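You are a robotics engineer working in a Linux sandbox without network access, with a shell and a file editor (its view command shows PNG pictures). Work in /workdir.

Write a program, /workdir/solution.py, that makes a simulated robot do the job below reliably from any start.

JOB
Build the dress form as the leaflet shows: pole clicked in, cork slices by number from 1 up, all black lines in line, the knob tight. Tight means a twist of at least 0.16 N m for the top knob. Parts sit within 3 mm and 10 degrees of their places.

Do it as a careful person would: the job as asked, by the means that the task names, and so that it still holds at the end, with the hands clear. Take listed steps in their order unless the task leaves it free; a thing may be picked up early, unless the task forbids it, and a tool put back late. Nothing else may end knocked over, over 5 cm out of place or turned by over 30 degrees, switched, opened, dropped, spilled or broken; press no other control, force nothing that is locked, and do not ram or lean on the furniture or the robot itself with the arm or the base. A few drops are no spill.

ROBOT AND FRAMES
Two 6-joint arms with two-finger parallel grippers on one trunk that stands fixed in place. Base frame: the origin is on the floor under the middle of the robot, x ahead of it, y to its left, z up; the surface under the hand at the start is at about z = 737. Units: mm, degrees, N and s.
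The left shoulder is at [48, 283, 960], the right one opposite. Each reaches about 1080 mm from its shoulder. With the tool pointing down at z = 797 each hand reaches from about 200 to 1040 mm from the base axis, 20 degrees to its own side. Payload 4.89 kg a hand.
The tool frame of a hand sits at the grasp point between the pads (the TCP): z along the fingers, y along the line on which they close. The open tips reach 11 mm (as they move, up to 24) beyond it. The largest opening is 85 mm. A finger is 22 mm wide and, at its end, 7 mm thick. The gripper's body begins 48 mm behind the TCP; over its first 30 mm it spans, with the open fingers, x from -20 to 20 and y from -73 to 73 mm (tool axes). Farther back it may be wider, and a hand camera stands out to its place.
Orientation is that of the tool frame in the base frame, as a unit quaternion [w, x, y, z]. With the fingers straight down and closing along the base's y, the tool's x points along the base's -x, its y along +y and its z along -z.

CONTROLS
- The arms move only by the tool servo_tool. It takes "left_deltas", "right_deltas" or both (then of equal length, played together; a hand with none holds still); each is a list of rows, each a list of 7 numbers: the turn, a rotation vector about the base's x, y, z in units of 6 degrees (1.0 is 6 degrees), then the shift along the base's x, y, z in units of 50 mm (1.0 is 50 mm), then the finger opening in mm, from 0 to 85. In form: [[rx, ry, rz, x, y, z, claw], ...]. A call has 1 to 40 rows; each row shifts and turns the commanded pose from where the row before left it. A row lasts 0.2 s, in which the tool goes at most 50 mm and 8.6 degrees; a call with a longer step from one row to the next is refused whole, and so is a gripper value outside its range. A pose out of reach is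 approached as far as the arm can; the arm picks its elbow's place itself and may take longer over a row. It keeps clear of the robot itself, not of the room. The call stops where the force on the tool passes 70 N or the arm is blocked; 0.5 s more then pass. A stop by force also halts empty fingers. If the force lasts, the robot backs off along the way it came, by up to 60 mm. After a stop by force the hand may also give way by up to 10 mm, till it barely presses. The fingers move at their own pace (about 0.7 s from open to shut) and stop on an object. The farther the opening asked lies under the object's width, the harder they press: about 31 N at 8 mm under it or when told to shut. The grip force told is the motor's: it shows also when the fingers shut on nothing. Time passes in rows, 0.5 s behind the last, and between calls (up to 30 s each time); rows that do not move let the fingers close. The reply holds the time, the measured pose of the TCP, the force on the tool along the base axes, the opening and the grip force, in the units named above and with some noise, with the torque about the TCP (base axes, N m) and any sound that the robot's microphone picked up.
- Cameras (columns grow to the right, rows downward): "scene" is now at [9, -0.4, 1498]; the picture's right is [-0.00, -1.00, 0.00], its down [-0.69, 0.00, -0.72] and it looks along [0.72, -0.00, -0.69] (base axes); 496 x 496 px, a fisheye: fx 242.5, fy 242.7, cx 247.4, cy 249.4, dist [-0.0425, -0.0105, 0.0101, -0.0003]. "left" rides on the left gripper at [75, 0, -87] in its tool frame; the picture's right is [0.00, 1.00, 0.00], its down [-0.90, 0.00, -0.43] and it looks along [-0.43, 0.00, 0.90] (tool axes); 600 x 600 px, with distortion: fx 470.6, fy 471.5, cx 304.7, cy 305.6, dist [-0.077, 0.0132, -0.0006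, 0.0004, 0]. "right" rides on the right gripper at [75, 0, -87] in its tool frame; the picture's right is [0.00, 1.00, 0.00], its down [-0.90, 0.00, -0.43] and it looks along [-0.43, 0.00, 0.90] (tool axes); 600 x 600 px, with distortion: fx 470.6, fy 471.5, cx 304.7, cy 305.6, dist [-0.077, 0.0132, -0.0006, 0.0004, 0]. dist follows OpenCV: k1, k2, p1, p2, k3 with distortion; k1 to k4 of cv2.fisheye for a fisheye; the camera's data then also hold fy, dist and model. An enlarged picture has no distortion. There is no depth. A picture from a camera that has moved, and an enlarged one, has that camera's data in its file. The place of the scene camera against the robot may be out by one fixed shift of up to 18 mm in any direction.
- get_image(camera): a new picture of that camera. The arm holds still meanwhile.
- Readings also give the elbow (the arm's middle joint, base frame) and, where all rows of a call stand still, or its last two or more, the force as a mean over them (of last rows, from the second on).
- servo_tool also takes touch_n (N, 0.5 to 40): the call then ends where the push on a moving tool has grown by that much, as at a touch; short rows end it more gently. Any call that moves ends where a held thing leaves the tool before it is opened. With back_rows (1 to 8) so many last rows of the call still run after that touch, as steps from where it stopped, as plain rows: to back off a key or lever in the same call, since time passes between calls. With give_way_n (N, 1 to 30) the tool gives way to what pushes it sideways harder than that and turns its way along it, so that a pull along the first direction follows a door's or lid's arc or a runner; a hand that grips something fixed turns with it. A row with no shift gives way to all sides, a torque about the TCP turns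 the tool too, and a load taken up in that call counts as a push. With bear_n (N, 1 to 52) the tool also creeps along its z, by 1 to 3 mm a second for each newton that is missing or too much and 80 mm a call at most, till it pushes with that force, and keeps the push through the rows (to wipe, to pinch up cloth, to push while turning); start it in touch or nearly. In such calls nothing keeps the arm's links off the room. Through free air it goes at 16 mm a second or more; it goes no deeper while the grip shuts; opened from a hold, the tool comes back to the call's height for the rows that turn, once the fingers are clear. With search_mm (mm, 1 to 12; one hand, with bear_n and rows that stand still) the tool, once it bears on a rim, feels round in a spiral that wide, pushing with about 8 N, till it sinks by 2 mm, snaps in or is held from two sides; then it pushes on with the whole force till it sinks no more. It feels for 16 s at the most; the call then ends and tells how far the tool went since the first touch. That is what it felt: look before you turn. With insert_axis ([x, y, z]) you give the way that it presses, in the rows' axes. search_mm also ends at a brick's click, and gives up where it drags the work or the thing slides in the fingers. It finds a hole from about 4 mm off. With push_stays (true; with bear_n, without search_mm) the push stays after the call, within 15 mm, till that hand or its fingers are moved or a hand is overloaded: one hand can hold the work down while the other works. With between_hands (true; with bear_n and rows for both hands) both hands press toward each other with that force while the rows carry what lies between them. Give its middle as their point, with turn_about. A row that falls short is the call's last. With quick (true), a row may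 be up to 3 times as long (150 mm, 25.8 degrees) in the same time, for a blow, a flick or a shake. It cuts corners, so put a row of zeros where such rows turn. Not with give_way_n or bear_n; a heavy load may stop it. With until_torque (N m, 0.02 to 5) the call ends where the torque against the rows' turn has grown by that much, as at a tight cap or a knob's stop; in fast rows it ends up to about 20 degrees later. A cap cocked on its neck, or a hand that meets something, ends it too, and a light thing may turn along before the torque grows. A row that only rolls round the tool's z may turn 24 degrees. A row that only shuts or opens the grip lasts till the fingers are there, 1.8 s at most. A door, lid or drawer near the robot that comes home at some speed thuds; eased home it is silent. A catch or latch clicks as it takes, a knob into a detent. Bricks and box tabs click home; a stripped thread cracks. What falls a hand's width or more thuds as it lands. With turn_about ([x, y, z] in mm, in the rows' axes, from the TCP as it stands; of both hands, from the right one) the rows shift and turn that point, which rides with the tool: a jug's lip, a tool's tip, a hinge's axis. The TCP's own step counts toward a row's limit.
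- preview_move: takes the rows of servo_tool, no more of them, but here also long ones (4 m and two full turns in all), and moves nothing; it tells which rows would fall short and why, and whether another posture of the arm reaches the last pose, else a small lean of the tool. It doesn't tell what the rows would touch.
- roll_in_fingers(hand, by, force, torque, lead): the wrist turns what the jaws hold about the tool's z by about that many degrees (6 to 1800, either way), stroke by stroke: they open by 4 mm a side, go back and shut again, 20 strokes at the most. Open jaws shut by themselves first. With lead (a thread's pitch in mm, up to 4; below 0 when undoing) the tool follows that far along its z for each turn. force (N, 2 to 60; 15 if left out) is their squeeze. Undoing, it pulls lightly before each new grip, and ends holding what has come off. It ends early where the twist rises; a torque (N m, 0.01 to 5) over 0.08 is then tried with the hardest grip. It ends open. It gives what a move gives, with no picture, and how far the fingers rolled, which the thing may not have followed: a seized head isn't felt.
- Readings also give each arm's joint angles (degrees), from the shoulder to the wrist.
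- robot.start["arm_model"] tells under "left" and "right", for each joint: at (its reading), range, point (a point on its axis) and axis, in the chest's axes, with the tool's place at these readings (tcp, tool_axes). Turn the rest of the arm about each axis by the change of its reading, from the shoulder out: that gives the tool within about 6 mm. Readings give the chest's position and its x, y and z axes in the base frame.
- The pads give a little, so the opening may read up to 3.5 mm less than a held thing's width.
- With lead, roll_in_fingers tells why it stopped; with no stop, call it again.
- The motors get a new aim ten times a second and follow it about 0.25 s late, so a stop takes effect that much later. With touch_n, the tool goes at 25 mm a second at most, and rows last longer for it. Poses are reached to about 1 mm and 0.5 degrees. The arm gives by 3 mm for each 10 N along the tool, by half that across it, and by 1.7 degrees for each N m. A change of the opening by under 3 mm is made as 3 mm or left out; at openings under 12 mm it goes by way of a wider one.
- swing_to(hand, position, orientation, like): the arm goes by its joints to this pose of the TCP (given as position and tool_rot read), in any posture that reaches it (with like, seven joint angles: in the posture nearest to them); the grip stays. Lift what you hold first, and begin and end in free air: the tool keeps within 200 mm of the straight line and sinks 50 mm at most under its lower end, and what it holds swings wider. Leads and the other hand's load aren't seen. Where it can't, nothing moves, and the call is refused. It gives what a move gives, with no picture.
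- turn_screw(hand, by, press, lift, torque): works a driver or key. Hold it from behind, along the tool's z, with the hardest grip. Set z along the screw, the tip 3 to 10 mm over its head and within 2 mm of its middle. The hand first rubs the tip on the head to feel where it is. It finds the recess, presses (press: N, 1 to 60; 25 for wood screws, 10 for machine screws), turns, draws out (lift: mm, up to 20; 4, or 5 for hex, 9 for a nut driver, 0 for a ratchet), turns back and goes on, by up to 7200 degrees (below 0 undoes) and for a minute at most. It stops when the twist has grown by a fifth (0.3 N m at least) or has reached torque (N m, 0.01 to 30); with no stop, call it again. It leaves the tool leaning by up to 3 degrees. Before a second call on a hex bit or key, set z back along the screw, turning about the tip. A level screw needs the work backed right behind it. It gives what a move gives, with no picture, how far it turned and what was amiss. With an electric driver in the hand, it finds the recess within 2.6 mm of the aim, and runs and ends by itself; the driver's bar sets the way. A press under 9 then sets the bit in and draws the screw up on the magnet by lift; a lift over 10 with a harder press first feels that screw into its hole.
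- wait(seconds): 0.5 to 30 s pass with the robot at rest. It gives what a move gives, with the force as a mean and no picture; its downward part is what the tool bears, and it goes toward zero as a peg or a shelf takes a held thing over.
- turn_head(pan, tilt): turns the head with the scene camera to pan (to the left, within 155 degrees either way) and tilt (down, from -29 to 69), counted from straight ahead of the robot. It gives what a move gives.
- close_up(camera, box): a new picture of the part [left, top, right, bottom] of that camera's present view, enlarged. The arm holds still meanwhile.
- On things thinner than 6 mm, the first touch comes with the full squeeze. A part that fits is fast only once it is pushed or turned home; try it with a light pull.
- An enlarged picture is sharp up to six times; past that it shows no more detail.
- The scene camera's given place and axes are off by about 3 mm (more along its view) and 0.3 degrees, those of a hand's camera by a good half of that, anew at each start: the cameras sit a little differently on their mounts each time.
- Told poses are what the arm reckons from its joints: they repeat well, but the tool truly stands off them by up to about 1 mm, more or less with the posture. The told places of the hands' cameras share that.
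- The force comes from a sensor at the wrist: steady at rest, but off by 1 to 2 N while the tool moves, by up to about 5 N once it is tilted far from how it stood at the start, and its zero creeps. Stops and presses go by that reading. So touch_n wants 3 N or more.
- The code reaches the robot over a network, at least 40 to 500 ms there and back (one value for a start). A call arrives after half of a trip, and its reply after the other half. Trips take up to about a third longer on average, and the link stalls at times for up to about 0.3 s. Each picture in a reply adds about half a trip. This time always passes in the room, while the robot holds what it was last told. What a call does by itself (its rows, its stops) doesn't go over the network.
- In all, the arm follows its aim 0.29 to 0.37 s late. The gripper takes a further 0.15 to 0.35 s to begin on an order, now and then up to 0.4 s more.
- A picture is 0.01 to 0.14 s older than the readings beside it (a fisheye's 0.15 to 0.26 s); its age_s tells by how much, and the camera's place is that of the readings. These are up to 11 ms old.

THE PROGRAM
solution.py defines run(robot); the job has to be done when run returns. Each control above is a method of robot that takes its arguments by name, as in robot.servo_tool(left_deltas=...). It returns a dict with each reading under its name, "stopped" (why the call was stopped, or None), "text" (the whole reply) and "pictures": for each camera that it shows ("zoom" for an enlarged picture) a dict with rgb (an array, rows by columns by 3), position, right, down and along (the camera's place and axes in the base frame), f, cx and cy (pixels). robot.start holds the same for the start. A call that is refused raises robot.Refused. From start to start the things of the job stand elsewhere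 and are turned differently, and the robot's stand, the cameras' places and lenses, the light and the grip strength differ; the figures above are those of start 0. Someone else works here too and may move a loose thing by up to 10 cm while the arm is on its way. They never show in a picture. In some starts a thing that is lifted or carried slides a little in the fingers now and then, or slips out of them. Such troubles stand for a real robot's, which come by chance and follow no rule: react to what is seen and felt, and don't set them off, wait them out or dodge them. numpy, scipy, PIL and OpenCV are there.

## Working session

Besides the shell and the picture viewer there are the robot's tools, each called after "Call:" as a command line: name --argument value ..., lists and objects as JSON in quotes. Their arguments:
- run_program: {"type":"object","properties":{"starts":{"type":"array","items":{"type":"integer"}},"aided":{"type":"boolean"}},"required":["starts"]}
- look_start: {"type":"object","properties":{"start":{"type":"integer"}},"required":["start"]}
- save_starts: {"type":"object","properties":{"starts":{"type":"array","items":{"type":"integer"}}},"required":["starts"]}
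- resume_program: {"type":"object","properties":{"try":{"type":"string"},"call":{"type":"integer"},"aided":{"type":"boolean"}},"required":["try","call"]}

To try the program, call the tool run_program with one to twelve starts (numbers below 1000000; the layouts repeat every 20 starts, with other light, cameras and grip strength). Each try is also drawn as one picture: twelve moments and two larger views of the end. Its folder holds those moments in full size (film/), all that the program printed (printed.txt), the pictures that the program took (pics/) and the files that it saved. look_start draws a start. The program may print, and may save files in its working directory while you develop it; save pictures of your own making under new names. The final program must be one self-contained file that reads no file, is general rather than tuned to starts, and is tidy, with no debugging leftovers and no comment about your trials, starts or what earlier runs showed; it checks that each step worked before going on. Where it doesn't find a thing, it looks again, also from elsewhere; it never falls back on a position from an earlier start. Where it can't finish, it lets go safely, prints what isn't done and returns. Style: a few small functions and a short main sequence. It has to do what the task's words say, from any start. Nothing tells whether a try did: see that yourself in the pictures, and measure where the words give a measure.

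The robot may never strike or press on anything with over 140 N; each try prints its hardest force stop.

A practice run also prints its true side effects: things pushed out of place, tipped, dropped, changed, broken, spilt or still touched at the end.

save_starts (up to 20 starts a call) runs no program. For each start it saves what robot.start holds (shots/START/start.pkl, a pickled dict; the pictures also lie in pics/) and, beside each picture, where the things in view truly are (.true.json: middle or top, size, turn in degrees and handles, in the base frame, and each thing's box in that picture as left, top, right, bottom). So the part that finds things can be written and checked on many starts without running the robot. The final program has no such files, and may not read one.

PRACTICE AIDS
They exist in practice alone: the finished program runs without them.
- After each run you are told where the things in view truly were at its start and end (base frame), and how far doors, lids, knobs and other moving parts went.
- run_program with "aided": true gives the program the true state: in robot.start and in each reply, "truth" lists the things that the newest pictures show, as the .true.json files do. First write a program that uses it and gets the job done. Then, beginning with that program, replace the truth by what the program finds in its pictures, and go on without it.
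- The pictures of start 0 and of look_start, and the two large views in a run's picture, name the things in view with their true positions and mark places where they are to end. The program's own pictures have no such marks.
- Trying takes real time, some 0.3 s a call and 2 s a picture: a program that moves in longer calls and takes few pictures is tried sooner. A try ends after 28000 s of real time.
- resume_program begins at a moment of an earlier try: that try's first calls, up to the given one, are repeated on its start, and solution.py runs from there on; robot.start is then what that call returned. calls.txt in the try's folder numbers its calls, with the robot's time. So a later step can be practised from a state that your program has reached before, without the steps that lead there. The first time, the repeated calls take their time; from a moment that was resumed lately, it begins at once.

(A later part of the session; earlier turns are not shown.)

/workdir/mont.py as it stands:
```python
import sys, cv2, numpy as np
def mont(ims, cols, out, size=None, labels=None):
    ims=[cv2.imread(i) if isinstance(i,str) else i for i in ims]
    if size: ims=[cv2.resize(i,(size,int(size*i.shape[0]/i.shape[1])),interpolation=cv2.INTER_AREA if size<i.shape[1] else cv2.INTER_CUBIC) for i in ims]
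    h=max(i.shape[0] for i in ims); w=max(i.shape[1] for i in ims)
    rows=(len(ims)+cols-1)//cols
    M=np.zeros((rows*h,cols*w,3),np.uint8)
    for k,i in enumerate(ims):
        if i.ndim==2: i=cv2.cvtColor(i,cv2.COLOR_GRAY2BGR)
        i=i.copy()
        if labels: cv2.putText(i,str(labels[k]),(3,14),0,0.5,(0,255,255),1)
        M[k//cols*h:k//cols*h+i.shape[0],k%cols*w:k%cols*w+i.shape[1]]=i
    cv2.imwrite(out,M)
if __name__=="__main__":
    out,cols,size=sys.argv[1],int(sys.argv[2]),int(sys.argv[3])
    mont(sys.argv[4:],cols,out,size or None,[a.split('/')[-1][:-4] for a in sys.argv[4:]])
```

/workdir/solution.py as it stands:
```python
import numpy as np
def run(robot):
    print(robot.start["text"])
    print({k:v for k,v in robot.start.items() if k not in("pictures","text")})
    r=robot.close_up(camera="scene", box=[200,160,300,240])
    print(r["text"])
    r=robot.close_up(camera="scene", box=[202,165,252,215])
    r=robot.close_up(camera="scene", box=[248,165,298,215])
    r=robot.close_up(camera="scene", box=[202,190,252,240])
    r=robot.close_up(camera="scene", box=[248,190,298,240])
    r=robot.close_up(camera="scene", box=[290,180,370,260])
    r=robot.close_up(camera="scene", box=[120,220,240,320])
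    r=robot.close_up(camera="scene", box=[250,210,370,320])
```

View /workdir/pics/m.png

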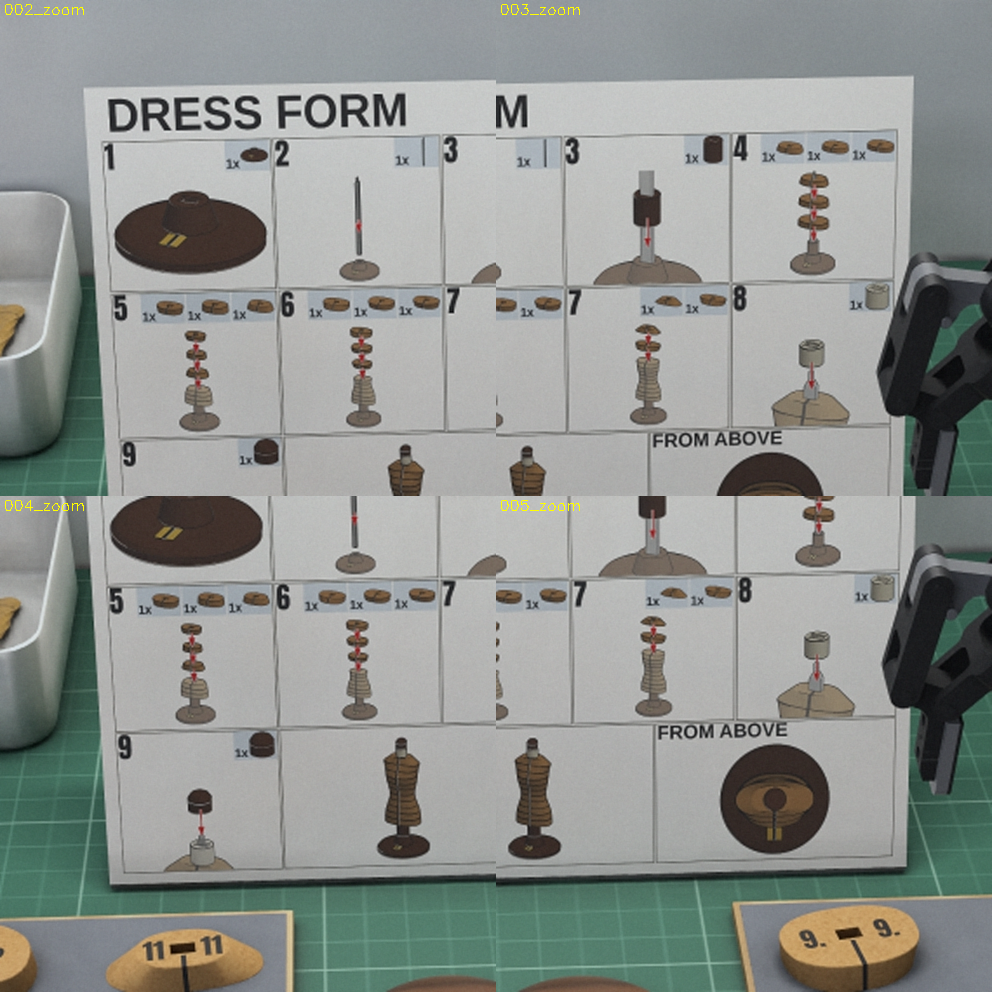

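View /workdir/pics/m2.png

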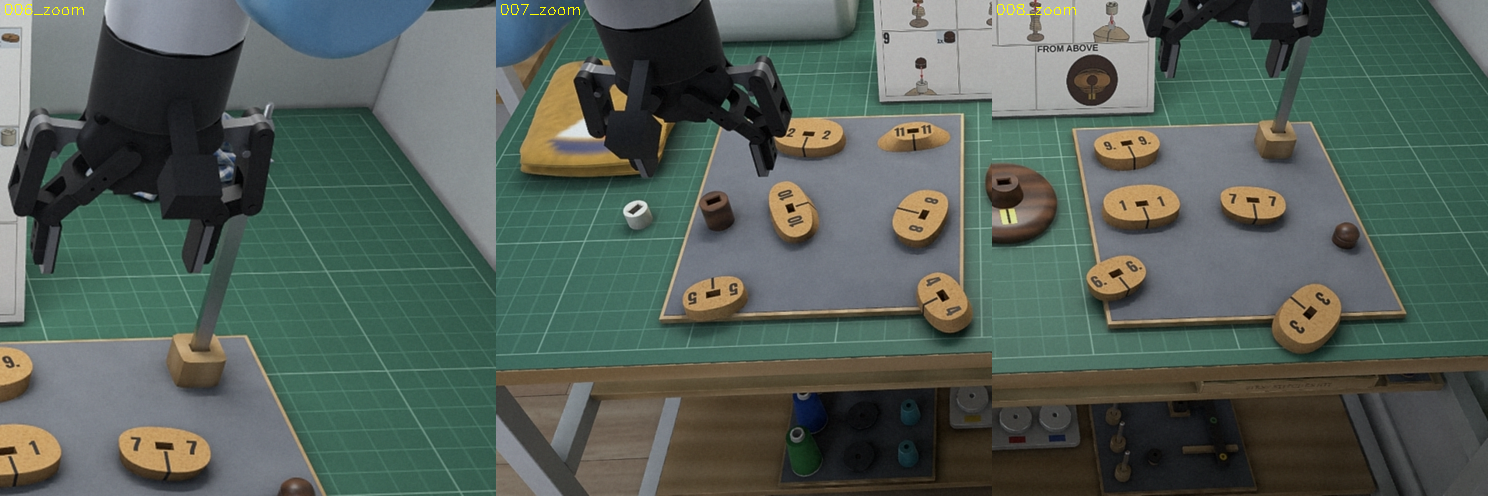

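```bash
cd /workdir; python3 - <<'EOF'
import json,glob
for s in range(20):
    T={}
    for c in ("scene","left","right"):
        for t in json.load(open(f"shots/{s}/pics/000_{c}.true.json"))["things"]:
            T[(t["name"],tuple(t["centre"]))]=t
    print("start",s,len(T))
    print("   "+"; ".join(f"{t['name'].split()[-1]} {[int(v) for v in t['centre']]} {[int(v) for v in t['size']]} y{int(t['yaw'])}"+(f" TILT{t['tilt']}" if t['tilt']>1 else "") for t in T.values()))
EOF
python3 - <<'EOF'
import cv2
from mont import mont
ims=[cv2.imread(f"/workdir/shots/{s}/pics/000_scene.png")[140:340,100:400] for s in range(20)]
mont(ims,4,"/workdir/pics/m.png",480,list(range(20)))
EOF
```

```text
start 0 16
   foot [753, -29, 757] [130, 130, 40] y-82; collar [685, 342, 765] [32, 31, 36] y-61; slice [732, -191, 755] [92, 58, 16] y-82; slice [823, 260, 755] [90, 58, 16] y-96; slice [569, -346, 754] [86, 56, 16] y132 TILT14; slice [564, 75, 755] [76, 50, 16] y-148; slice [568, 318, 755] [65, 44, 16] y106; slice [621, -149, 755] [68, 46, 16] y-62; slice [731, -323, 755] [75, 53, 16] y-96; slice [682, 109, 755] [79, 57, 16] y162; slice [832, -188, 755] [84, 57, 16] y-78; slice [692, 258, 755] [93, 52, 16] y25; slice [825, 129, 755] [93, 42, 16] y-82; piece [695, 442, 748] [27, 26, 22] y-31; pole [847, -377, 881] [14, 8, 268] y-88; knob [683, -419, 759] [27, 27, 24] y-88
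start 1 16
   foot [612, -109, 765] [130, 130, 40] y-100; collar [668, 252, 773] [32, 31, 36] y-61; slice [622, -264, 763] [92, 58, 16] y-87; slice [791, 241, 763] [90, 58, 16] y-22; slice [447, -378, 762] [86, 56, 16] y27 TILT13; slice [543, 52, 763] [76, 50, 16] y-39; slice [489, 202, 763] [65, 44, 16] y172; slice [461, -241, 763] [68, 46, 16] y-34; slice [626, -381, 763] [75, 53, 16] y170; slice [633, 51, 763] [79, 57, 16] y-90; slice [723, -271, 763] [84, 57, 16] y-83; slice [656, 157, 763] [93, 52, 16] y17; slice [746, 45, 763] [93, 42, 16] y-87; piece [573, 363, 756] [27, 26, 22] y-145; pole [720, -460, 889] [14, 8, 268] y-93; knob [565, -452, 767] [27, 27, 24] y-47
start 2 16
   foot [684, 19, 766] [130, 130, 40] y-102; collar [793, 407, 774] [32, 31, 36] y-101; slice [701, -136, 764] [92, 58, 16] y-88; slice [838, 303, 764] [90, 58, 16] y-102; slice [548, -240, 764] [86, 56, 16] y-49; slice [612, 186, 764] [76, 50, 16] y-84; slice [588, 427, 764] [65, 44, 16] y-18; slice [575, -111, 764] [68, 46, 16] y-170; slice [671, -269, 764] [75, 53, 16] y81; slice [714, 179, 764] [79, 57, 16] y-91; slice [801, -144, 764] [84, 57, 16] y-84; slice [634, 302, 764] [93, 52, 16] y-86; slice [827, 172, 764] [93, 42, 16] y-88; piece [657, 491, 757] [27, 26, 22] y62; pole [796, -333, 890] [14, 8, 268] y-94; knob [628, -358, 768] [27, 27, 24] y-94
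start 3 16
   foot [794, -80, 763] [130, 130, 40] y-96; collar [816, 385, 761] [32, 31, 36] y18; slice [770, -243, 761] [92, 58, 16] y-87; slice [911, 282, 761] [90, 58, 16] y58; slice [610, -361, 761] [86, 56, 16] y-10; slice [620, 49, 761] [76, 50, 16] y-39; slice [629, 279, 761] [65, 44, 16] y99; slice [638, -212, 761] [68, 46, 16] y63; slice [712, -384, 761] [75, 53, 16] y100; slice [765, 73, 761] [79, 57, 16] y-90; slice [871, -250, 761] [84, 57, 16] y-83; slice [775, 205, 761] [93, 52, 16] y-98; slice [878, 67, 761] [93, 42, 16] y-87; piece [671, 349, 754] [27, 26, 22] y90; pole [868, -439, 887] [14, 8, 268] y-93; knob [682, -468, 765] [27, 27, 24] y29
start 4 16
   foot [767, -7, 751] [130, 130, 40] y-89; collar [651, 431, 748] [32, 31, 36] y120; slice [809, -154, 748] [92, 58, 16] y-80; slice [884, 301, 748] [90, 58, 16] y-94; slice [647, -270, 746] [86, 56, 16] y-79 TILT17; slice [616, 134, 746] [76, 50, 16] y-107 TILT16; slice [629, 314, 748] [65, 44, 16] y-177; slice [658, -146, 748] [68, 46, 16] y125; slice [846, -247, 748] [75, 53, 16] y177; slice [765, 150, 748] [79, 57, 16] y-116; slice [910, -147, 748] [84, 57, 16] y-76; slice [772, 293, 748] [93, 52, 16] y-91; slice [892, 169, 748] [93, 42, 16] y-80; piece [647, 380, 751] [27, 26, 22] y4; pole [932, -335, 875] [14, 8, 268] y-86; knob [768, -383, 752] [27, 27, 24] y-86
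start 5 16
   foot [769, 48, 761] [130, 130, 40] y-85; collar [721, 497, 758] [32, 31, 36] y121; slice [781, -101, 758] [92, 58, 16] y-83; slice [883, 410, 758] [90, 58, 16] y45; slice [628, -250, 758] [86, 56, 16] y88; slice [625, 171, 758] [76, 50, 16] y-94; slice [629, 274, 758] [65, 44, 16] y10; slice [631, -91, 758] [68, 46, 16] y-24; slice [778, -217, 758] [75, 53, 16] y-137; slice [756, 214, 758] [79, 57, 16] y-87; slice [882, -101, 758] [84, 57, 16] y-79; slice [758, 346, 758] [93, 52, 16] y-95; slice [869, 215, 758] [93, 42, 16] y-84; piece [794, 469, 761] [27, 26, 22] y-136; pole [891, -290, 885] [14, 8, 268] y-89; knob [696, -265, 762] [27, 27, 24] y-118
start 6 16
   foot [765, 9, 751] [130, 130, 40] y-91; collar [827, 410, 759] [32, 31, 36] y-24; slice [733, -143, 749] [92, 58, 16] y-90; slice [936, 366, 749] [90, 58, 16] y32; slice [574, -261, 749] [86, 56, 16] y44; slice [653, 166, 749] [76, 50, 16] y26; slice [674, 280, 749] [65, 44, 16] y-50; slice [622, -133, 749] [68, 46, 16] y-90; slice [715, -274, 749] [75, 53, 16] y-104; slice [757, 171, 749] [79, 57, 16] y-93; slice [834, -154, 749] [84, 57, 16] y-86; slice [773, 303, 749] [93, 52, 16] y-101; slice [870, 160, 749] [93, 42, 16] y-90; piece [809, 463, 742] [27, 26, 22] y81; pole [823, -344, 876] [14, 8, 268] y-96; knob [661, -344, 753] [27, 27, 24] y21
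start 7 16
   foot [801, -68, 766] [130, 130, 40] y-99; collar [670, 340, 774] [32, 31, 36] y28; slice [762, -228, 764] [92, 58, 16] y-88; slice [928, 283, 764] [90, 58, 16] y-27; slice [581, -338, 762] [86, 56, 16] y-47 TILT12; slice [665, 60, 764] [76, 50, 16] y167; slice [673, 208, 764] [65, 44, 16] y-66; slice [650, -221, 764] [68, 46, 16] y-88; slice [745, -378, 764] [75, 53, 16] y-64; slice [776, 87, 764] [79, 57, 16] y-91; slice [863, -236, 764] [84, 57, 16] y-84; slice [789, 206, 764] [93, 52, 16] y172; slice [889, 79, 764] [93, 42, 16] y-88; piece [747, 270, 767] [27, 26, 22] y95; pole [857, -426, 890] [14, 8, 268] y-94; knob [689, -450, 768] [27, 27, 24] y-94
start 8 16
   foot [732, -103, 768] [130, 130, 40] y-100; collar [741, 366, 766] [32, 31, 36] y-33; slice [718, -244, 766] [92, 58, 16] y-35; slice [913, 235, 766] [90, 58, 16] y-84; slice [543, -332, 763] [86, 56, 16] y-82 TILT15; slice [622, 1, 766] [76, 50, 16] y89; slice [611, 206, 766] [65, 44, 16] y55; slice [582, -211, 766] [68, 46, 16] y103; slice [724, -426, 766] [75, 53, 16] y68; slice [748, 48, 766] [79, 57, 16] y-93; slice [824, -277, 766] [84, 57, 16] y-86; slice [730, 172, 766] [93, 52, 16] y9; slice [861, 37, 766] [93, 42, 16] y-90; piece [714, 338, 761] [27, 26, 22] y1 TILT90; pole [813, -466, 892] [14, 8, 268] y-96; knob [644, -486, 770] [27, 27, 24] y-96
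start 9 16
   foot [670, 45, 759] [130, 130, 40] y-96; collar [785, 416, 767] [32, 31, 36] y171; slice [636, -116, 757] [92, 58, 16] y-90; slice [846, 370, 757] [90, 58, 16] y-97 TILT20; slice [483, -199, 757] [86, 56, 16] y68; slice [537, 168, 757] [76, 50, 16] y-140; slice [540, 398, 757] [65, 44, 16] y32; slice [462, -91, 754] [68, 46, 16] y-22 TILT14; slice [590, -267, 757] [75, 53, 16] y-148; slice [660, 199, 757] [79, 57, 16] y-93; slice [736, -127, 757] [84, 57, 16] y-86; slice [690, 321, 757] [93, 52, 16] y176; slice [773, 188, 757] [93, 42, 16] y-90; piece [703, 388, 760] [27, 26, 22] y-141; pole [725, -316, 884] [14, 8, 268] y-96; knob [556, -335, 761] [27, 27, 24] y-96
start 10 16
   foot [580, -63, 758] [130, 130, 40] y-12; collar [537, 409, 756] [32, 31, 36] y83; slice [622, -218, 756] [92, 58, 16] y-83; slice [750, 295, 756] [90, 58, 16] y127; slice [481, -380, 756] [86, 56, 16] y-126; slice [474, 64, 756] [76, 50, 16] y-88; slice [442, 200, 754] [65, 44, 16] y-71 TILT21; slice [533, -208, 756] [68, 46, 16] y-48; slice [639, -337, 756] [75, 53, 16] y-57; slice [607, 97, 756] [79, 57, 16] y-86; slice [723, -217, 756] [84, 57, 16] y-79; slice [578, 231, 756] [93, 52, 16] y-81; slice [720, 100, 756] [93, 42, 16] y-83; piece [620, 379, 749] [27, 26, 22] y-10; pole [735, -406, 882] [14, 8, 268] y-89; knob [587, -448, 760] [27, 27, 24] y-22
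start 11 16
   foot [665, 69, 766] [130, 130, 40] y-93; collar [602, 474, 773] [32, 31, 36] y3; slice [688, -85, 763] [92, 58, 16] y-80; slice [835, 407, 760] [90, 58, 16] y-41 TILT10; slice [588, -223, 763] [86, 56, 16] y-83; slice [569, 191, 763] [76, 50, 16] y-171; slice [543, 303, 763] [65, 44, 16] y-26; slice [525, -48, 763] [68, 46, 16] y-68; slice [738, -236, 763] [75, 53, 16] y54; slice [675, 211, 763] [79, 57, 16] y-40; slice [789, -80, 763] [84, 57, 16] y-76; slice [646, 369, 763] [93, 52, 16] y-127; slice [774, 237, 763] [93, 42, 16] y-80; piece [558, 522, 756] [27, 26, 22] y-118; pole [808, -268, 890] [14, 8, 268] y-86; knob [653, -267, 767] [27, 27, 24] y-65
start 12 16
   foot [687, 154, 763] [130, 130, 40] y-86; collar [603, 629, 761] [32, 31, 36] y-74; slice [672, -5, 761] [92, 58, 16] y-79; slice [742, 449, 761] [90, 58, 16] y-93; slice [527, -117, 761] [86, 56, 16] y-70; slice [526, 227, 758] [76, 50, 16] y-3 TILT18; slice [463, 463, 759] [65, 44, 16] y18 TILT16; slice [547, 6, 761] [68, 46, 16] y32; slice [647, -157, 761] [75, 53, 16] y-95; slice [670, 309, 761] [79, 57, 16] y4; slice [773, 2, 761] [84, 57, 16] y-75; slice [590, 452, 761] [93, 52, 16] y-16; slice [751, 318, 761] [93, 42, 16] y-79; piece [569, 587, 756] [27, 26, 22] y-179 TILT90; pole [796, -186, 887] [14, 8, 268] y-85; knob [605, -234, 764] [27, 27, 24] y-59
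start 13 16
   foot [744, 85, 763] [130, 130, 40] y-85; collar [566, 532, 758] [32, 31, 36] y-170 TILT90; slice [725, -65, 761] [92, 58, 16] y-76; slice [826, 477, 761] [90, 58, 16] y-15; slice [613, -180, 761] [86, 56, 16] y-146; slice [578, 237, 761] [76, 50, 16] y-83; slice [522, 420, 761] [65, 44, 16] y-107; slice [581, -41, 761] [68, 46, 16] y51; slice [788, -228, 761] [75, 53, 16] y-118; slice [709, 227, 761] [79, 57, 16] y175; slice [825, -53, 761] [84, 57, 16] y-72; slice [637, 400, 761] [93, 52, 16] y-179; slice [807, 264, 761] [93, 42, 16] y-78; piece [601, 566, 754] [27, 26, 22] y43; pole [858, -240, 887] [14, 8, 268] y-82; knob [676, -281, 765] [27, 27, 24] y-130
start 14 16
   foot [798, 43, 756] [130, 130, 40] y-92; collar [782, 525, 754] [32, 31, 36] y-60; slice [762, -87, 754] [92, 58, 16] y17; slice [926, 365, 754] [90, 58, 16] y-4; slice [639, -205, 754] [86, 56, 16] y-138; slice [644, 199, 754] [76, 50, 16] y154; slice [647, 324, 754] [65, 44, 16] y-38; slice [621, -84, 752] [68, 46, 16] y72 TILT22; slice [776, -220, 754] [75, 53, 16] y-47; slice [791, 210, 754] [79, 57, 16] y-88; slice [891, -109, 754] [84, 57, 16] y-81; slice [786, 347, 754] [93, 52, 16] y68; slice [904, 208, 754] [93, 42, 16] y-85; piece [687, 440, 757] [27, 26, 22] y144; pole [894, -298, 881] [14, 8, 268] y-91; knob [660, -329, 758] [27, 27, 24] y117
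start 15 16
   foot [751, 61, 758] [130, 130, 40] y-90; collar [583, 498, 754] [32, 31, 36] y2 TILT90; slice [728, -101, 756] [92, 58, 16] y-30; slice [802, 358, 756] [90, 58, 16] y-92; slice [619, -213, 756] [86, 56, 16] y-88; slice [574, 136, 756] [76, 50, 16] y-140; slice [611, 306, 756] [65, 44, 16] y-29; slice [610, -82, 756] [68, 46, 16] y54; slice [735, -226, 756] [75, 53, 16] y-106; slice [703, 214, 756] [79, 57, 16] y-81; slice [846, -88, 756] [84, 57, 16] y-74; slice [728, 349, 756] [93, 52, 16] y99; slice [815, 227, 756] [93, 42, 16] y-78; piece [649, 492, 749] [27, 26, 22] y-56; pole [875, -275, 882] [14, 8, 268] y-84; knob [714, -330, 760] [27, 27, 24] y-84
start 16 16
   foot [709, 2, 754] [130, 130, 40] y-102; collar [717, 410, 762] [32, 31, 36] y125; slice [692, -143, 752] [92, 58, 16] y21; slice [833, 353, 752] [90, 58, 16] y-3; slice [542, -303, 752] [86, 56, 16] y179; slice [601, 150, 752] [76, 50, 16] y162; slice [569, 281, 751] [65, 44, 16] y99 TILT23; slice [561, -100, 752] [68, 46, 16] y-129; slice [678, -273, 752] [75, 53, 16] y-20; slice [733, 156, 752] [79, 57, 16] y173; slice [807, -163, 752] [84, 57, 16] y-85; slice [706, 262, 752] [93, 52, 16] y-179; slice [831, 152, 752] [93, 42, 16] y-89; piece [620, 383, 755] [27, 26, 22] y-86; pole [799, -352, 878] [14, 8, 268] y-95; knob [627, -348, 756] [27, 27, 24] y-170
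start 17 16
   foot [821, 35, 754] [130, 130, 40] y-88; collar [863, 418, 762] [32, 31, 36] y-1; slice [794, -130, 752] [92, 58, 16] y-85; slice [966, 352, 751] [90, 58, 16] y49 TILT14; slice [683, -259, 752] [86, 56, 16] y-88; slice [655, 175, 752] [76, 50, 16] y43; slice [644, 416, 752] [65, 44, 16] y-36; slice [635, -123, 752] [68, 46, 16] y-69; slice [806, -241, 752] [75, 53, 16] y69; slice [798, 182, 752] [79, 57, 16] y-86; slice [895, -133, 752] [84, 57, 16] y-81; slice [800, 315, 752] [93, 52, 16] y-94; slice [911, 184, 752] [93, 42, 16] y-83; piece [721, 464, 745] [27, 26, 22] y-42; pole [899, -322, 878] [14, 8, 268] y-91; knob [705, -348, 756] [27, 27, 24] y-91
start 18 16
   foot [702, 23, 762] [130, 130, 40] y-86; collar [670, 490, 760] [32, 31, 36] y179; slice [691, -146, 760] [92, 58, 16] y-81; slice [843, 373, 757] [90, 58, 16] y179 TILT9; slice [561, -260, 760] [86, 56, 16] y-23; slice [543, 163, 760] [76, 50, 16] y67; slice [521, 335, 760] [65, 44, 16] y6; slice [571, -113, 760] [68, 46, 16] y-73; slice [692, -278, 760] [75, 53, 16] y-95; slice [666, 169, 760] [79, 57, 16] y-84; slice [792, -141, 760] [84, 57, 16] y-77; slice [662, 301, 760] [93, 52, 16] y-92; slice [779, 175, 760] [93, 42, 16] y-81; piece [616, 461, 753] [27, 26, 22] y66; pole [810, -330, 886] [14, 8, 268] y-87; knob [659, -354, 764] [27, 27, 24] y113
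start 19 16
   foot [716, 135, 760] [130, 130, 40] y-83; collar [597, 589, 758] [32, 31, 36] y45; slice [665, 2, 758] [92, 58, 16] y-1; slice [763, 490, 758] [90, 58, 16] y-44; slice [564, -100, 758] [86, 56, 16] y122; slice [485, 242, 756] [76, 50, 16] y172 TILT13; slice [522, 368, 758] [65, 44, 16] y91; slice [571, 5, 758] [68, 46, 16] y115; slice [715, -192, 758] [75, 53, 16] y-7; slice [671, 275, 758] [79, 57, 16] y20; slice [786, -11, 758] [84, 57, 16] y-74; slice [634, 425, 758] [93, 52, 16] y-89; slice [758, 305, 758] [93, 42, 16] y-78; piece [522, 499, 761] [27, 26, 22] y-114; pole [814, -198, 884] [14, 8, 268] y-84; knob [631, -250, 761] [27, 27, 24] y74
```

View /workdir/pics/m.png

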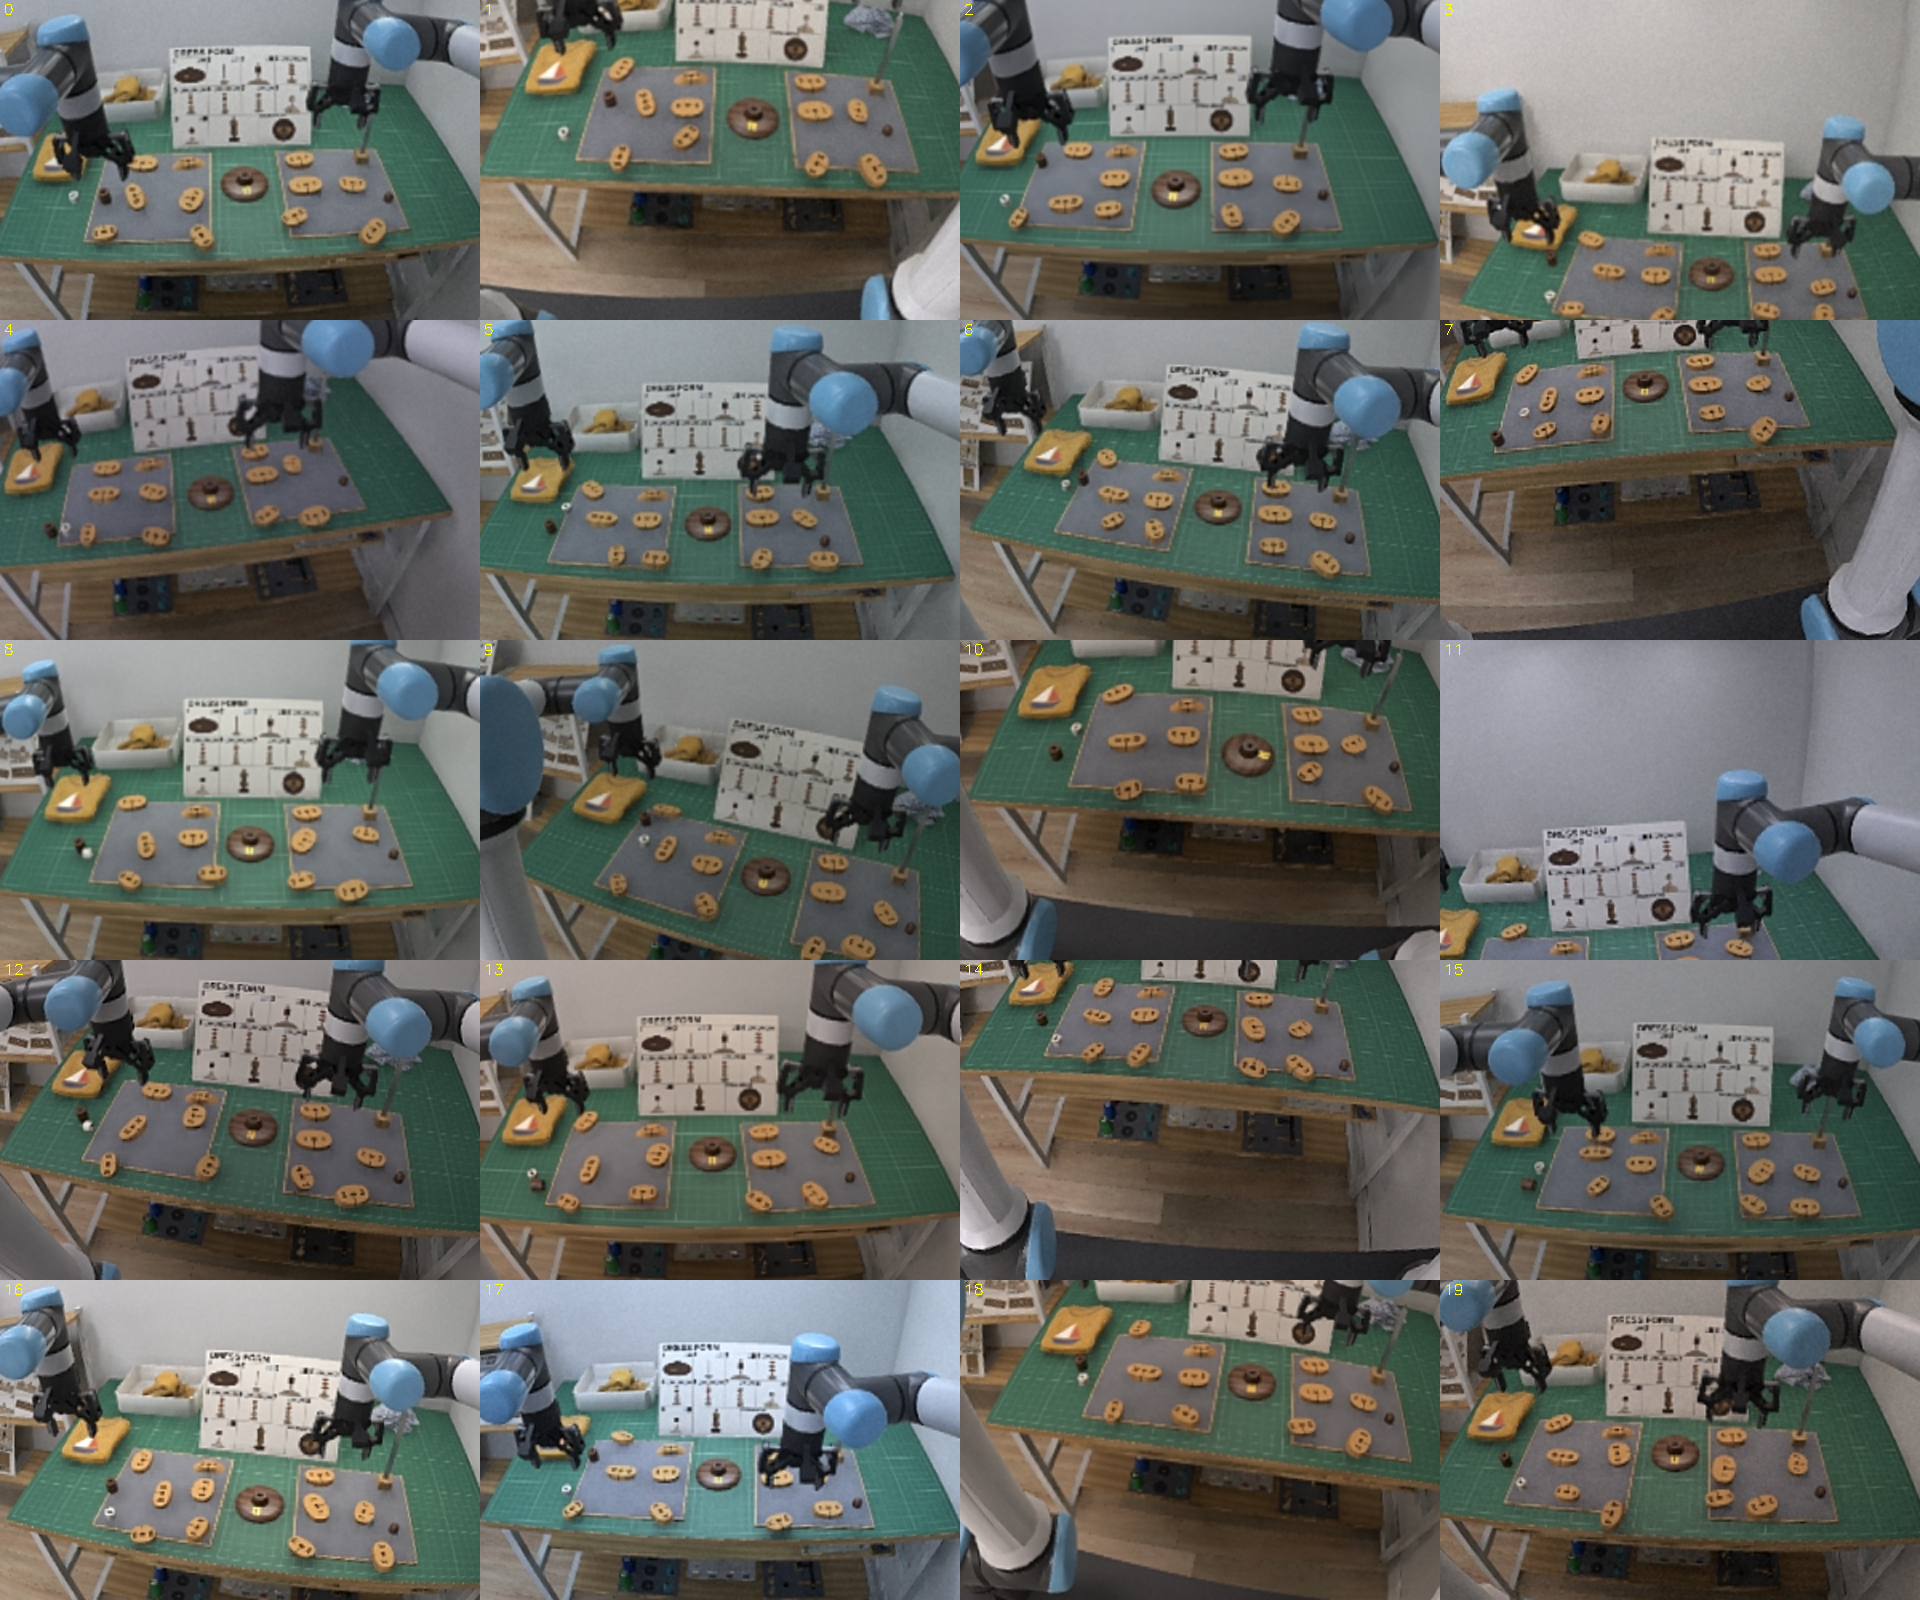

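```bash
cd /workdir; mkdir -p dev; cat > dev/base0.py <<'EOF'
import time
import numpy as np, cv2
from scipy.spatial.transform import Rotation as Rot
Z=np.array([0,0,1.])
class Hand:
    def __init__(s, robot, name):
        s.robot,s.name,s.r,s.claw=robot,name,robot.start,85
    @property
    def p(s): return np.array(s.r[s.name+"_position"])
    @property
    def R(s): return Rot.from_quat(s.r[s.name+"_tool_rot"],scalar_first=True)
    def move(s,p=None,R=None,claw=None,step=45,still=0,**kw):
        if claw is not None: s.claw=claw
        d=np.zeros(3) if p is None else np.array(p)-s.p
        w=np.zeros(3) if R is None else (R*s.R.inv()).as_rotvec(degrees=True)
        n=int(max(1,np.ceil(np.linalg.norm(d)/step),np.ceil(np.linalg.norm(w)/8)))
        rows=[[*map(float,w/n/6),*map(float,d/n/50),s.claw]]*n+[[0]*6+[s.claw]]*still
        t=time.time()
        s.r=s.robot.servo_tool(**{s.name+"_deltas":rows},**kw)
        e=None if p is None else (s.p-p).round(1)
        er=None if R is None else (s.R*R.inv()).as_rotvec(degrees=True).round(2)
        print(s.name,"n",n,"t",s.r["clock"],"p",s.p,"err",e,er,"F",s.r[s.name+"_ft_force"],"w",s.r[s.name+"_grip_width"],s.r["stopped"],list(s.r["pictures"]),"real %.1f"%(time.time()-t))
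        return s.r
def tool(az,tilt=0):
    """camera side (tool x) points to azimuth az; tilt raises it"""
    return Rot.from_euler("z",az,degrees=True)*Rot.from_euler("y",-tilt,degrees=True)*Rot.from_euler("x",180,degrees=True)
CAM=np.array([75,0,-87.]); AX=np.array([-.43,0,.903])
def view(h,target,az,tilt,dist):
    R=tool(az,tilt)
    return h.move(np.array(target)-R.apply(CAM+AX*dist),R)
def zoom(robot,cam,k,c=(300,300)):
    return robot.close_up(camera=cam,box=[int(c[0]-300/k),int(c[1]-300/k),int(c[0]+300/k),int(c[1]+300/k)])
EOF
cat dev/base0.py - > solution.py <<'EOF'
def run(robot):
    T=robot.start["truth"]
    g=lambda n:[np.array(t["centre"]) for t in T if n in t["name"]]
    L,R=Hand(robot,"left"),Hand(robot,"right")
    pole=g("pole")[0]
    r=view(R,pole+[0,0,120],-20,100,220); print(r["text"]); robot.get_image(camera="right"); zoom(robot,"right",5)
    R.move(R.p+[0,100,60],tool(-70,60))
    view(R,pole+[0,0,120],-60,90,220); zoom(robot,"right",5)
    R.move([650,-200,1000],tool(-120,0))
    view(R,g("foot")[0]+[0,0,20],180,20,200); robot.get_image(camera="right"); zoom(robot,"right",5)
    view(R,g("slice")[0]+[0,0,8],180,20,200); robot.get_image(camera="right"); zoom(robot,"right",5)
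    view(R,g("knob")[0],-120,-25,220); zoom(robot,"right",5)
    view(L,g("neck")[0],180,0,220); robot.get_image(camera="left"); zoom(robot,"left",5)
    view(L,g("neck")[0],120,-25,220); zoom(robot,"left",5)
    view(L,g("collar")[0],180,0,220); zoom(robot,"left",5)
    R.move([750,-100,950],tool(90,57),55)
    L.move([500,250,1000],tool(90,0))
    L.move([500,250,1000],tool(30,40))
    print(L.r["text"])
    robot.close_up(camera="scene",box=[240,180,340,280])
    r=robot.get_image(camera="scene")
EOF
```

```text
(no output)
```

Call:
run_program --starts '[0]' --aided true

```text
start 0: the program ran to its end; ended at 41 s after 27 calls; force stops 0; side effects: none; picture: runs/003_start0/film.png
truly, at the start (base frame, mm): form foot middle [753.0, -29.0, 757.0], turned -82.0 degrees; wooden collar middle [685.0, 342.0, 765.0], turned -61.0 degrees; cork slice middle [732.0, -191.0, 755.0], turned -82.0 degrees; cork slice middle [823.0, 260.0, 755.0], turned -96.0 degrees; cork slice middle [569.0, -346.0, 754.0], turned 132.0 degrees; cork slice middle [564.0, 75.0, 755.0], turned -148.0 degrees; cork slice middle [568.0, 318.0, 755.0], turned 106.0 degrees; cork slice middle [621.0, -149.0, 755.0], turned -62.0 degrees; cork slice middle [731.0, -323.0, 755.0], turned -96.0 degrees; cork slice middle [682.0, 109.0, 755.0], turned 162.0 degrees; cork slice middle [832.0, -188.0, 755.0], turned -78.0 degrees; cork slice middle [692.0, 258.0, 755.0], turned 25.0 degrees; cork slice middle [825.0, 129.0, 755.0], turned -82.0 degrees; neck piece middle [695.0, 442.0, 748.0], turned -31.0 degrees; flat pole middle [847.0, -377.0, 881.0], turned -88.0 degrees; top knob middle [683.0, -419.0, 759.0], turned -88.0 degrees
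truly, at the end (base frame, mm): form foot middle [753.0, -29.0, 757.0], turned -82.0 degrees; wooden collar middle [685.0, 342.0, 765.0], turned -61.0 degrees; cork slice middle [732.0, -191.0, 755.0], turned -82.0 degrees; cork slice middle [823.0, 260.0, 755.0], turned -96.0 degrees; cork slice middle [569.0, -346.0, 754.0], turned 132.0 degrees; cork slice middle [564.0, 75.0, 755.0], turned -148.0 degrees; cork slice middle [568.0, 318.0, 755.0], turned 106.0 degrees; cork slice middle [621.0, -149.0, 755.0], turned -62.0 degrees; cork slice middle [731.0, -323.0, 755.0], turned -96.0 degrees; cork slice middle [682.0, 109.0, 755.0], turned 162.0 degrees; cork slice middle [832.0, -188.0, 755.0], turned -78.0 degrees; cork slice middle [692.0, 258.0, 755.0], turned 25.0 degrees; cork slice middle [825.0, 129.0, 755.0], turned -82.0 degrees; neck piece middle [695.0, 442.0, 748.0], turned -31.0 degrees; flat pole middle [847.0, -377.0, 881.0], turned -88.0 degrees; top knob middle [683.0, -419.0, 759.0], turned -88.0 degrees
and 4.0 degrees)
right joints allow a turn about the tool's z of: [90.0, 0.0]
chest position: [-0.1, -0.2, 960.0]
chest axes: [[1.0, 0.0, 0.0], [0.0, 1.0, 0.0], [0.0, 0.0, 1.0]]
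head pan, tilt: [-0.3, 44.0]
right n 6 t 6.2 p [ 698.4 -187.8 1073.4] err [ 0.5  0.  -0.1] [-0.3   0.13  0.03] F [-1.1, 3.8, -3.4] w 85.1 None [] real 1.3
right n 4 t 7.4 p [ 715.8 -205.4 1064.2] err [-75.4  74.9  43.6] [22.19 10.31 -7.63] F [-1.3, 4.2, -3.5] w 85.1 None [] real 1.0
right n 11 t 10.9 p [ 649.6 -199.9 1000.1] err [-0.4  0.1  0.1] [0.04 0.16 0.1 ] F [0.6, 0.0, 1.0] w 85.1 None [] real 2.0
right n 8 t 13.4 p [774.6 -28.1 869.5] err [-0.1  0.9  0.8] [0.02 0.04 0.11] F [-0.5, 0.1, 2.0] w 85.1 None [] real 1.5
right n 4 t 16.0 p [ 753.7 -191.8  854.3] err [ 0.  -0.8 -0.4] [ 0.19  0.04 -0.27] F [0.1, 0.5, 2.2] w 85.1 None [] real 1.2
right n 10 t 19.7 p [ 650.4 -474.5  852.3] err [-0.1  0.8  0.4] [-0.31 -0.27  0.13] F [0.1, -0.4, 0.7] w 85.1 None [] real 1.8
left n 7 t 22.4 p [675.3 442.4 859.7] err [-0.1  0.4  0. ] [-0.11  0.23  0.  ] F [0.4, -0.2, 0.0] w 85.1 None [] real 1.5
left n 9 t 25.9 p [663.2 497.6 841. ] err [ 0.7 -0.7  0.1] [-0.28 -0.31  0.01] F [-0.9, 0.6, 0.3] w 85.1 None [] real 1.6
left n 9 t 29.1 p [664.7 341.9 876.6] err [-0.7 -0.1 -0.1] [-0.11  0.11 -0.11] F [0.2, 0.0, 0.2] w 85.1 None [] real 1.6
right n 20 t 34.4 p [ 750.5 -100.   950.2] err [0.5 0.  0.2] [-0.1   0.22 -0.07] F [-0.2, -1.1, 3.7] w 55.2 None [] real 3.0
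left n 12 t 37.7 p [500.  250.  999.7] err [ 0.   0.  -0.3] [-0.   -0.16  0.  ] F [0.6, 0.1, 0.3] w 85.1 None [] real 2.3
left n 9 t 40.4 p [ 499.5  249.7 1000.1] err [-0.5 -0.3  0.1] [-0.17 -0.26  0.13] F [1.1, 0.7, -1.8] w 85.1 None [] real 1.7
clock: 40.4
left_position: [499.5, 249.7, 1000.1]
left_tool_rot: [-0.087, 0.907, 0.245, 0.332]
left_ft_force: [1.1, 0.7, -1.8]
left_wrist_torque: [0.05, 0.02, -0.03]
left_grip_width: 85.1
left_grip_force: 0.1
left_joint angles: [19.2, -3.1, 0.0, 132.2, 158.1, 119.1, -138.3]
left_elbow: [36.0, 421.2, 1384.1]
right_position: [750.1, -100.6, 949.9]
right_tool_rot: [-0.338, 0.623, 0.62, 0.337]
right_ft_force: [-0.5, -0.8, 3.5]
right_wrist_torque: [-0.28, -0.13, -0.09]
right_grip_width: 55.2
right_grip_force: 0.1
right_joint angles: [-1.5, 37.3, 0.0, 85.6, 120.8, 33.0, 87.7]
right_elbow: [317.0, -420.0, 1298.0]
left joints allow a turn about the tool's z of: [30.0, -310.0]
chest position: [-0.1, -0.2, 960.0]
chest axes: [[1.0, 0.0, 0.0], [0.0, 1.0, 0.0], [0.0, 0.0, 1.0]]
head pan, tilt: [-0.3, 44.0]
```

```bash
cd /workdir; head -32 runs/003_start0/printed.txt; ls runs/003_start0/pics; python3 mont.py pics/m.png 4 480 $(ls runs/003_start0/pics/*.png | grep -v 000_)
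```

```text
right n 21 t 3.4 p [ 697.9 -287.8 1013.5] err [-42.6  50.4  12.6] [ 51.88  -9.16 -43.42] F [-1.5, 4.2, -4.3] w 85.1 None [] real 2.0
clock: 3.4
left_position: [504.0, 245.8, 1018.4]
left_tool_rot: [0.0, 0.0, 1.0, 0.0]
left_ft_force: [0.0, 0.2, 0.2]
left_wrist_torque: [-0.02, -0.01, 0.0]
left_grip_width: 85.1
left_grip_force: 0.0
left_joint angles: [5.1, -1.9, 0.0, 110.4, 108.5, 90.0, 5.2]
left_elbow: [45.0, 413.9, 1384.9]
right_position: [697.9, -287.8, 1013.5]
right_tool_rot: [-0.101, -0.484, 0.65, -0.577]
right_ft_force: [-1.5, 4.2, -4.3]
right_wrist_torque: [-0.76, -0.31, -0.02]
right_grip_width: 85.1
right_grip_force: 0.0
right_joint angles: [20.0, 32.9, 0.0, 98.8, 151.3, 160.6, -67.2]
right_elbow: [274.1, -334.1, 1317.0]
right hand out of reach, approached as far as the arm can: row 13 (row 13: the arm would meet the robot's body; short by 4.0 mm and 4.0 degrees)
right joints allow a turn about the tool's z of: [90.0, 0.0]
chest position: [-0.1, -0.2, 960.0]
chest axes: [[1.0, 0.0, 0.0], [0.0, 1.0, 0.0], [0.0, 0.0, 1.0]]
head pan, tilt: [-0.3, 44.0]
right n 6 t 6.2 p [ 698.4 -187.8 1073.4] err [ 0.5  0.  -0.1] [-0.3   0.13  0.03] F [-1.1, 3.8, -3.4] w 85.1 None [] real 1.3
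right n 4 t 7.4 p [ 715.8 -205.4 1064.2] err [-75.4  74.9  43.6] [22.19 10.31 -7.63] F [-1.3, 4.2, -3.5] w 85.1 None [] real 1.0
right n 11 t 10.9 p [ 649.6 -199.9 1000.1] err [-0.4  0.1  0.1] [0.04 0.16 0.1 ] F [0.6, 0.0, 1.0] w 85.1 None [] real 2.0
right n 8 t 13.4 p [774.6 -28.1 869.5] err [-0.1  0.9  0.8] [0.02 0.04 0.11] F [-0.5, 0.1, 2.0] w 85.1 None [] real 1.5
right n 4 t 16.0 p [ 753.7 -191.8  854.3] err [ 0.  -0.8 -0.4] [ 0.19  0.04 -0.27] F [0.1, 0.5, 2.2] w 85.1 None [] real 1.2
right n 10 t 19.7 p [ 650.4 -474.5  852.3] err [-0.1  0.8  0.4] [-0.31 -0.27  0.13] F [0.1, -0.4, 0.7] w 85.1 None [] real 1.8
left n 7 t 22.4 p [675.3 442.4 859.7] err [-0.1  0.4  0. ] [-0.11  0.23  0.  ] F [0.4, -0.2, 0.0] w 85.1 None [] real 1.5
left n 9 t 25.9 p [663.2 497.6 841. ] err [ 0.7 -0.7  0.1] [-0.28 -0.31  0.01] F [-0.9, 0.6, 0.3] w 85.1 None [] real 1.6
left n 9 t 29.1 p [664.7 341.9 876.6] err [-0.7 -0.1 -0.1] [-0.11  0.11 -0.11] F [0.2, 0.0, 0.2] w 85.1 None [] real 1.6
000_left.json
000_left.png
000_right.json
000_right.png
000_scene.json
000_scene.png
002_right.json
002_right.png
003_zoom.json
003_zoom.png
007_zoom.json
007_zoom.png
011_right.json
011_right.png
012_zoom.json
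012_zoom.png
014_right.json
014_right.png
015_zoom.json
015_zoom.png
018_zoom.json
018_zoom.png
020_left.json
020_left.png
021_zoom.json
021_zoom.png
024_zoom.json
024_zoom.png
026_zoom.json
026_zoom.png
032_zoom.json
032_zoom.png
033_scene.json
033_scene.png
```

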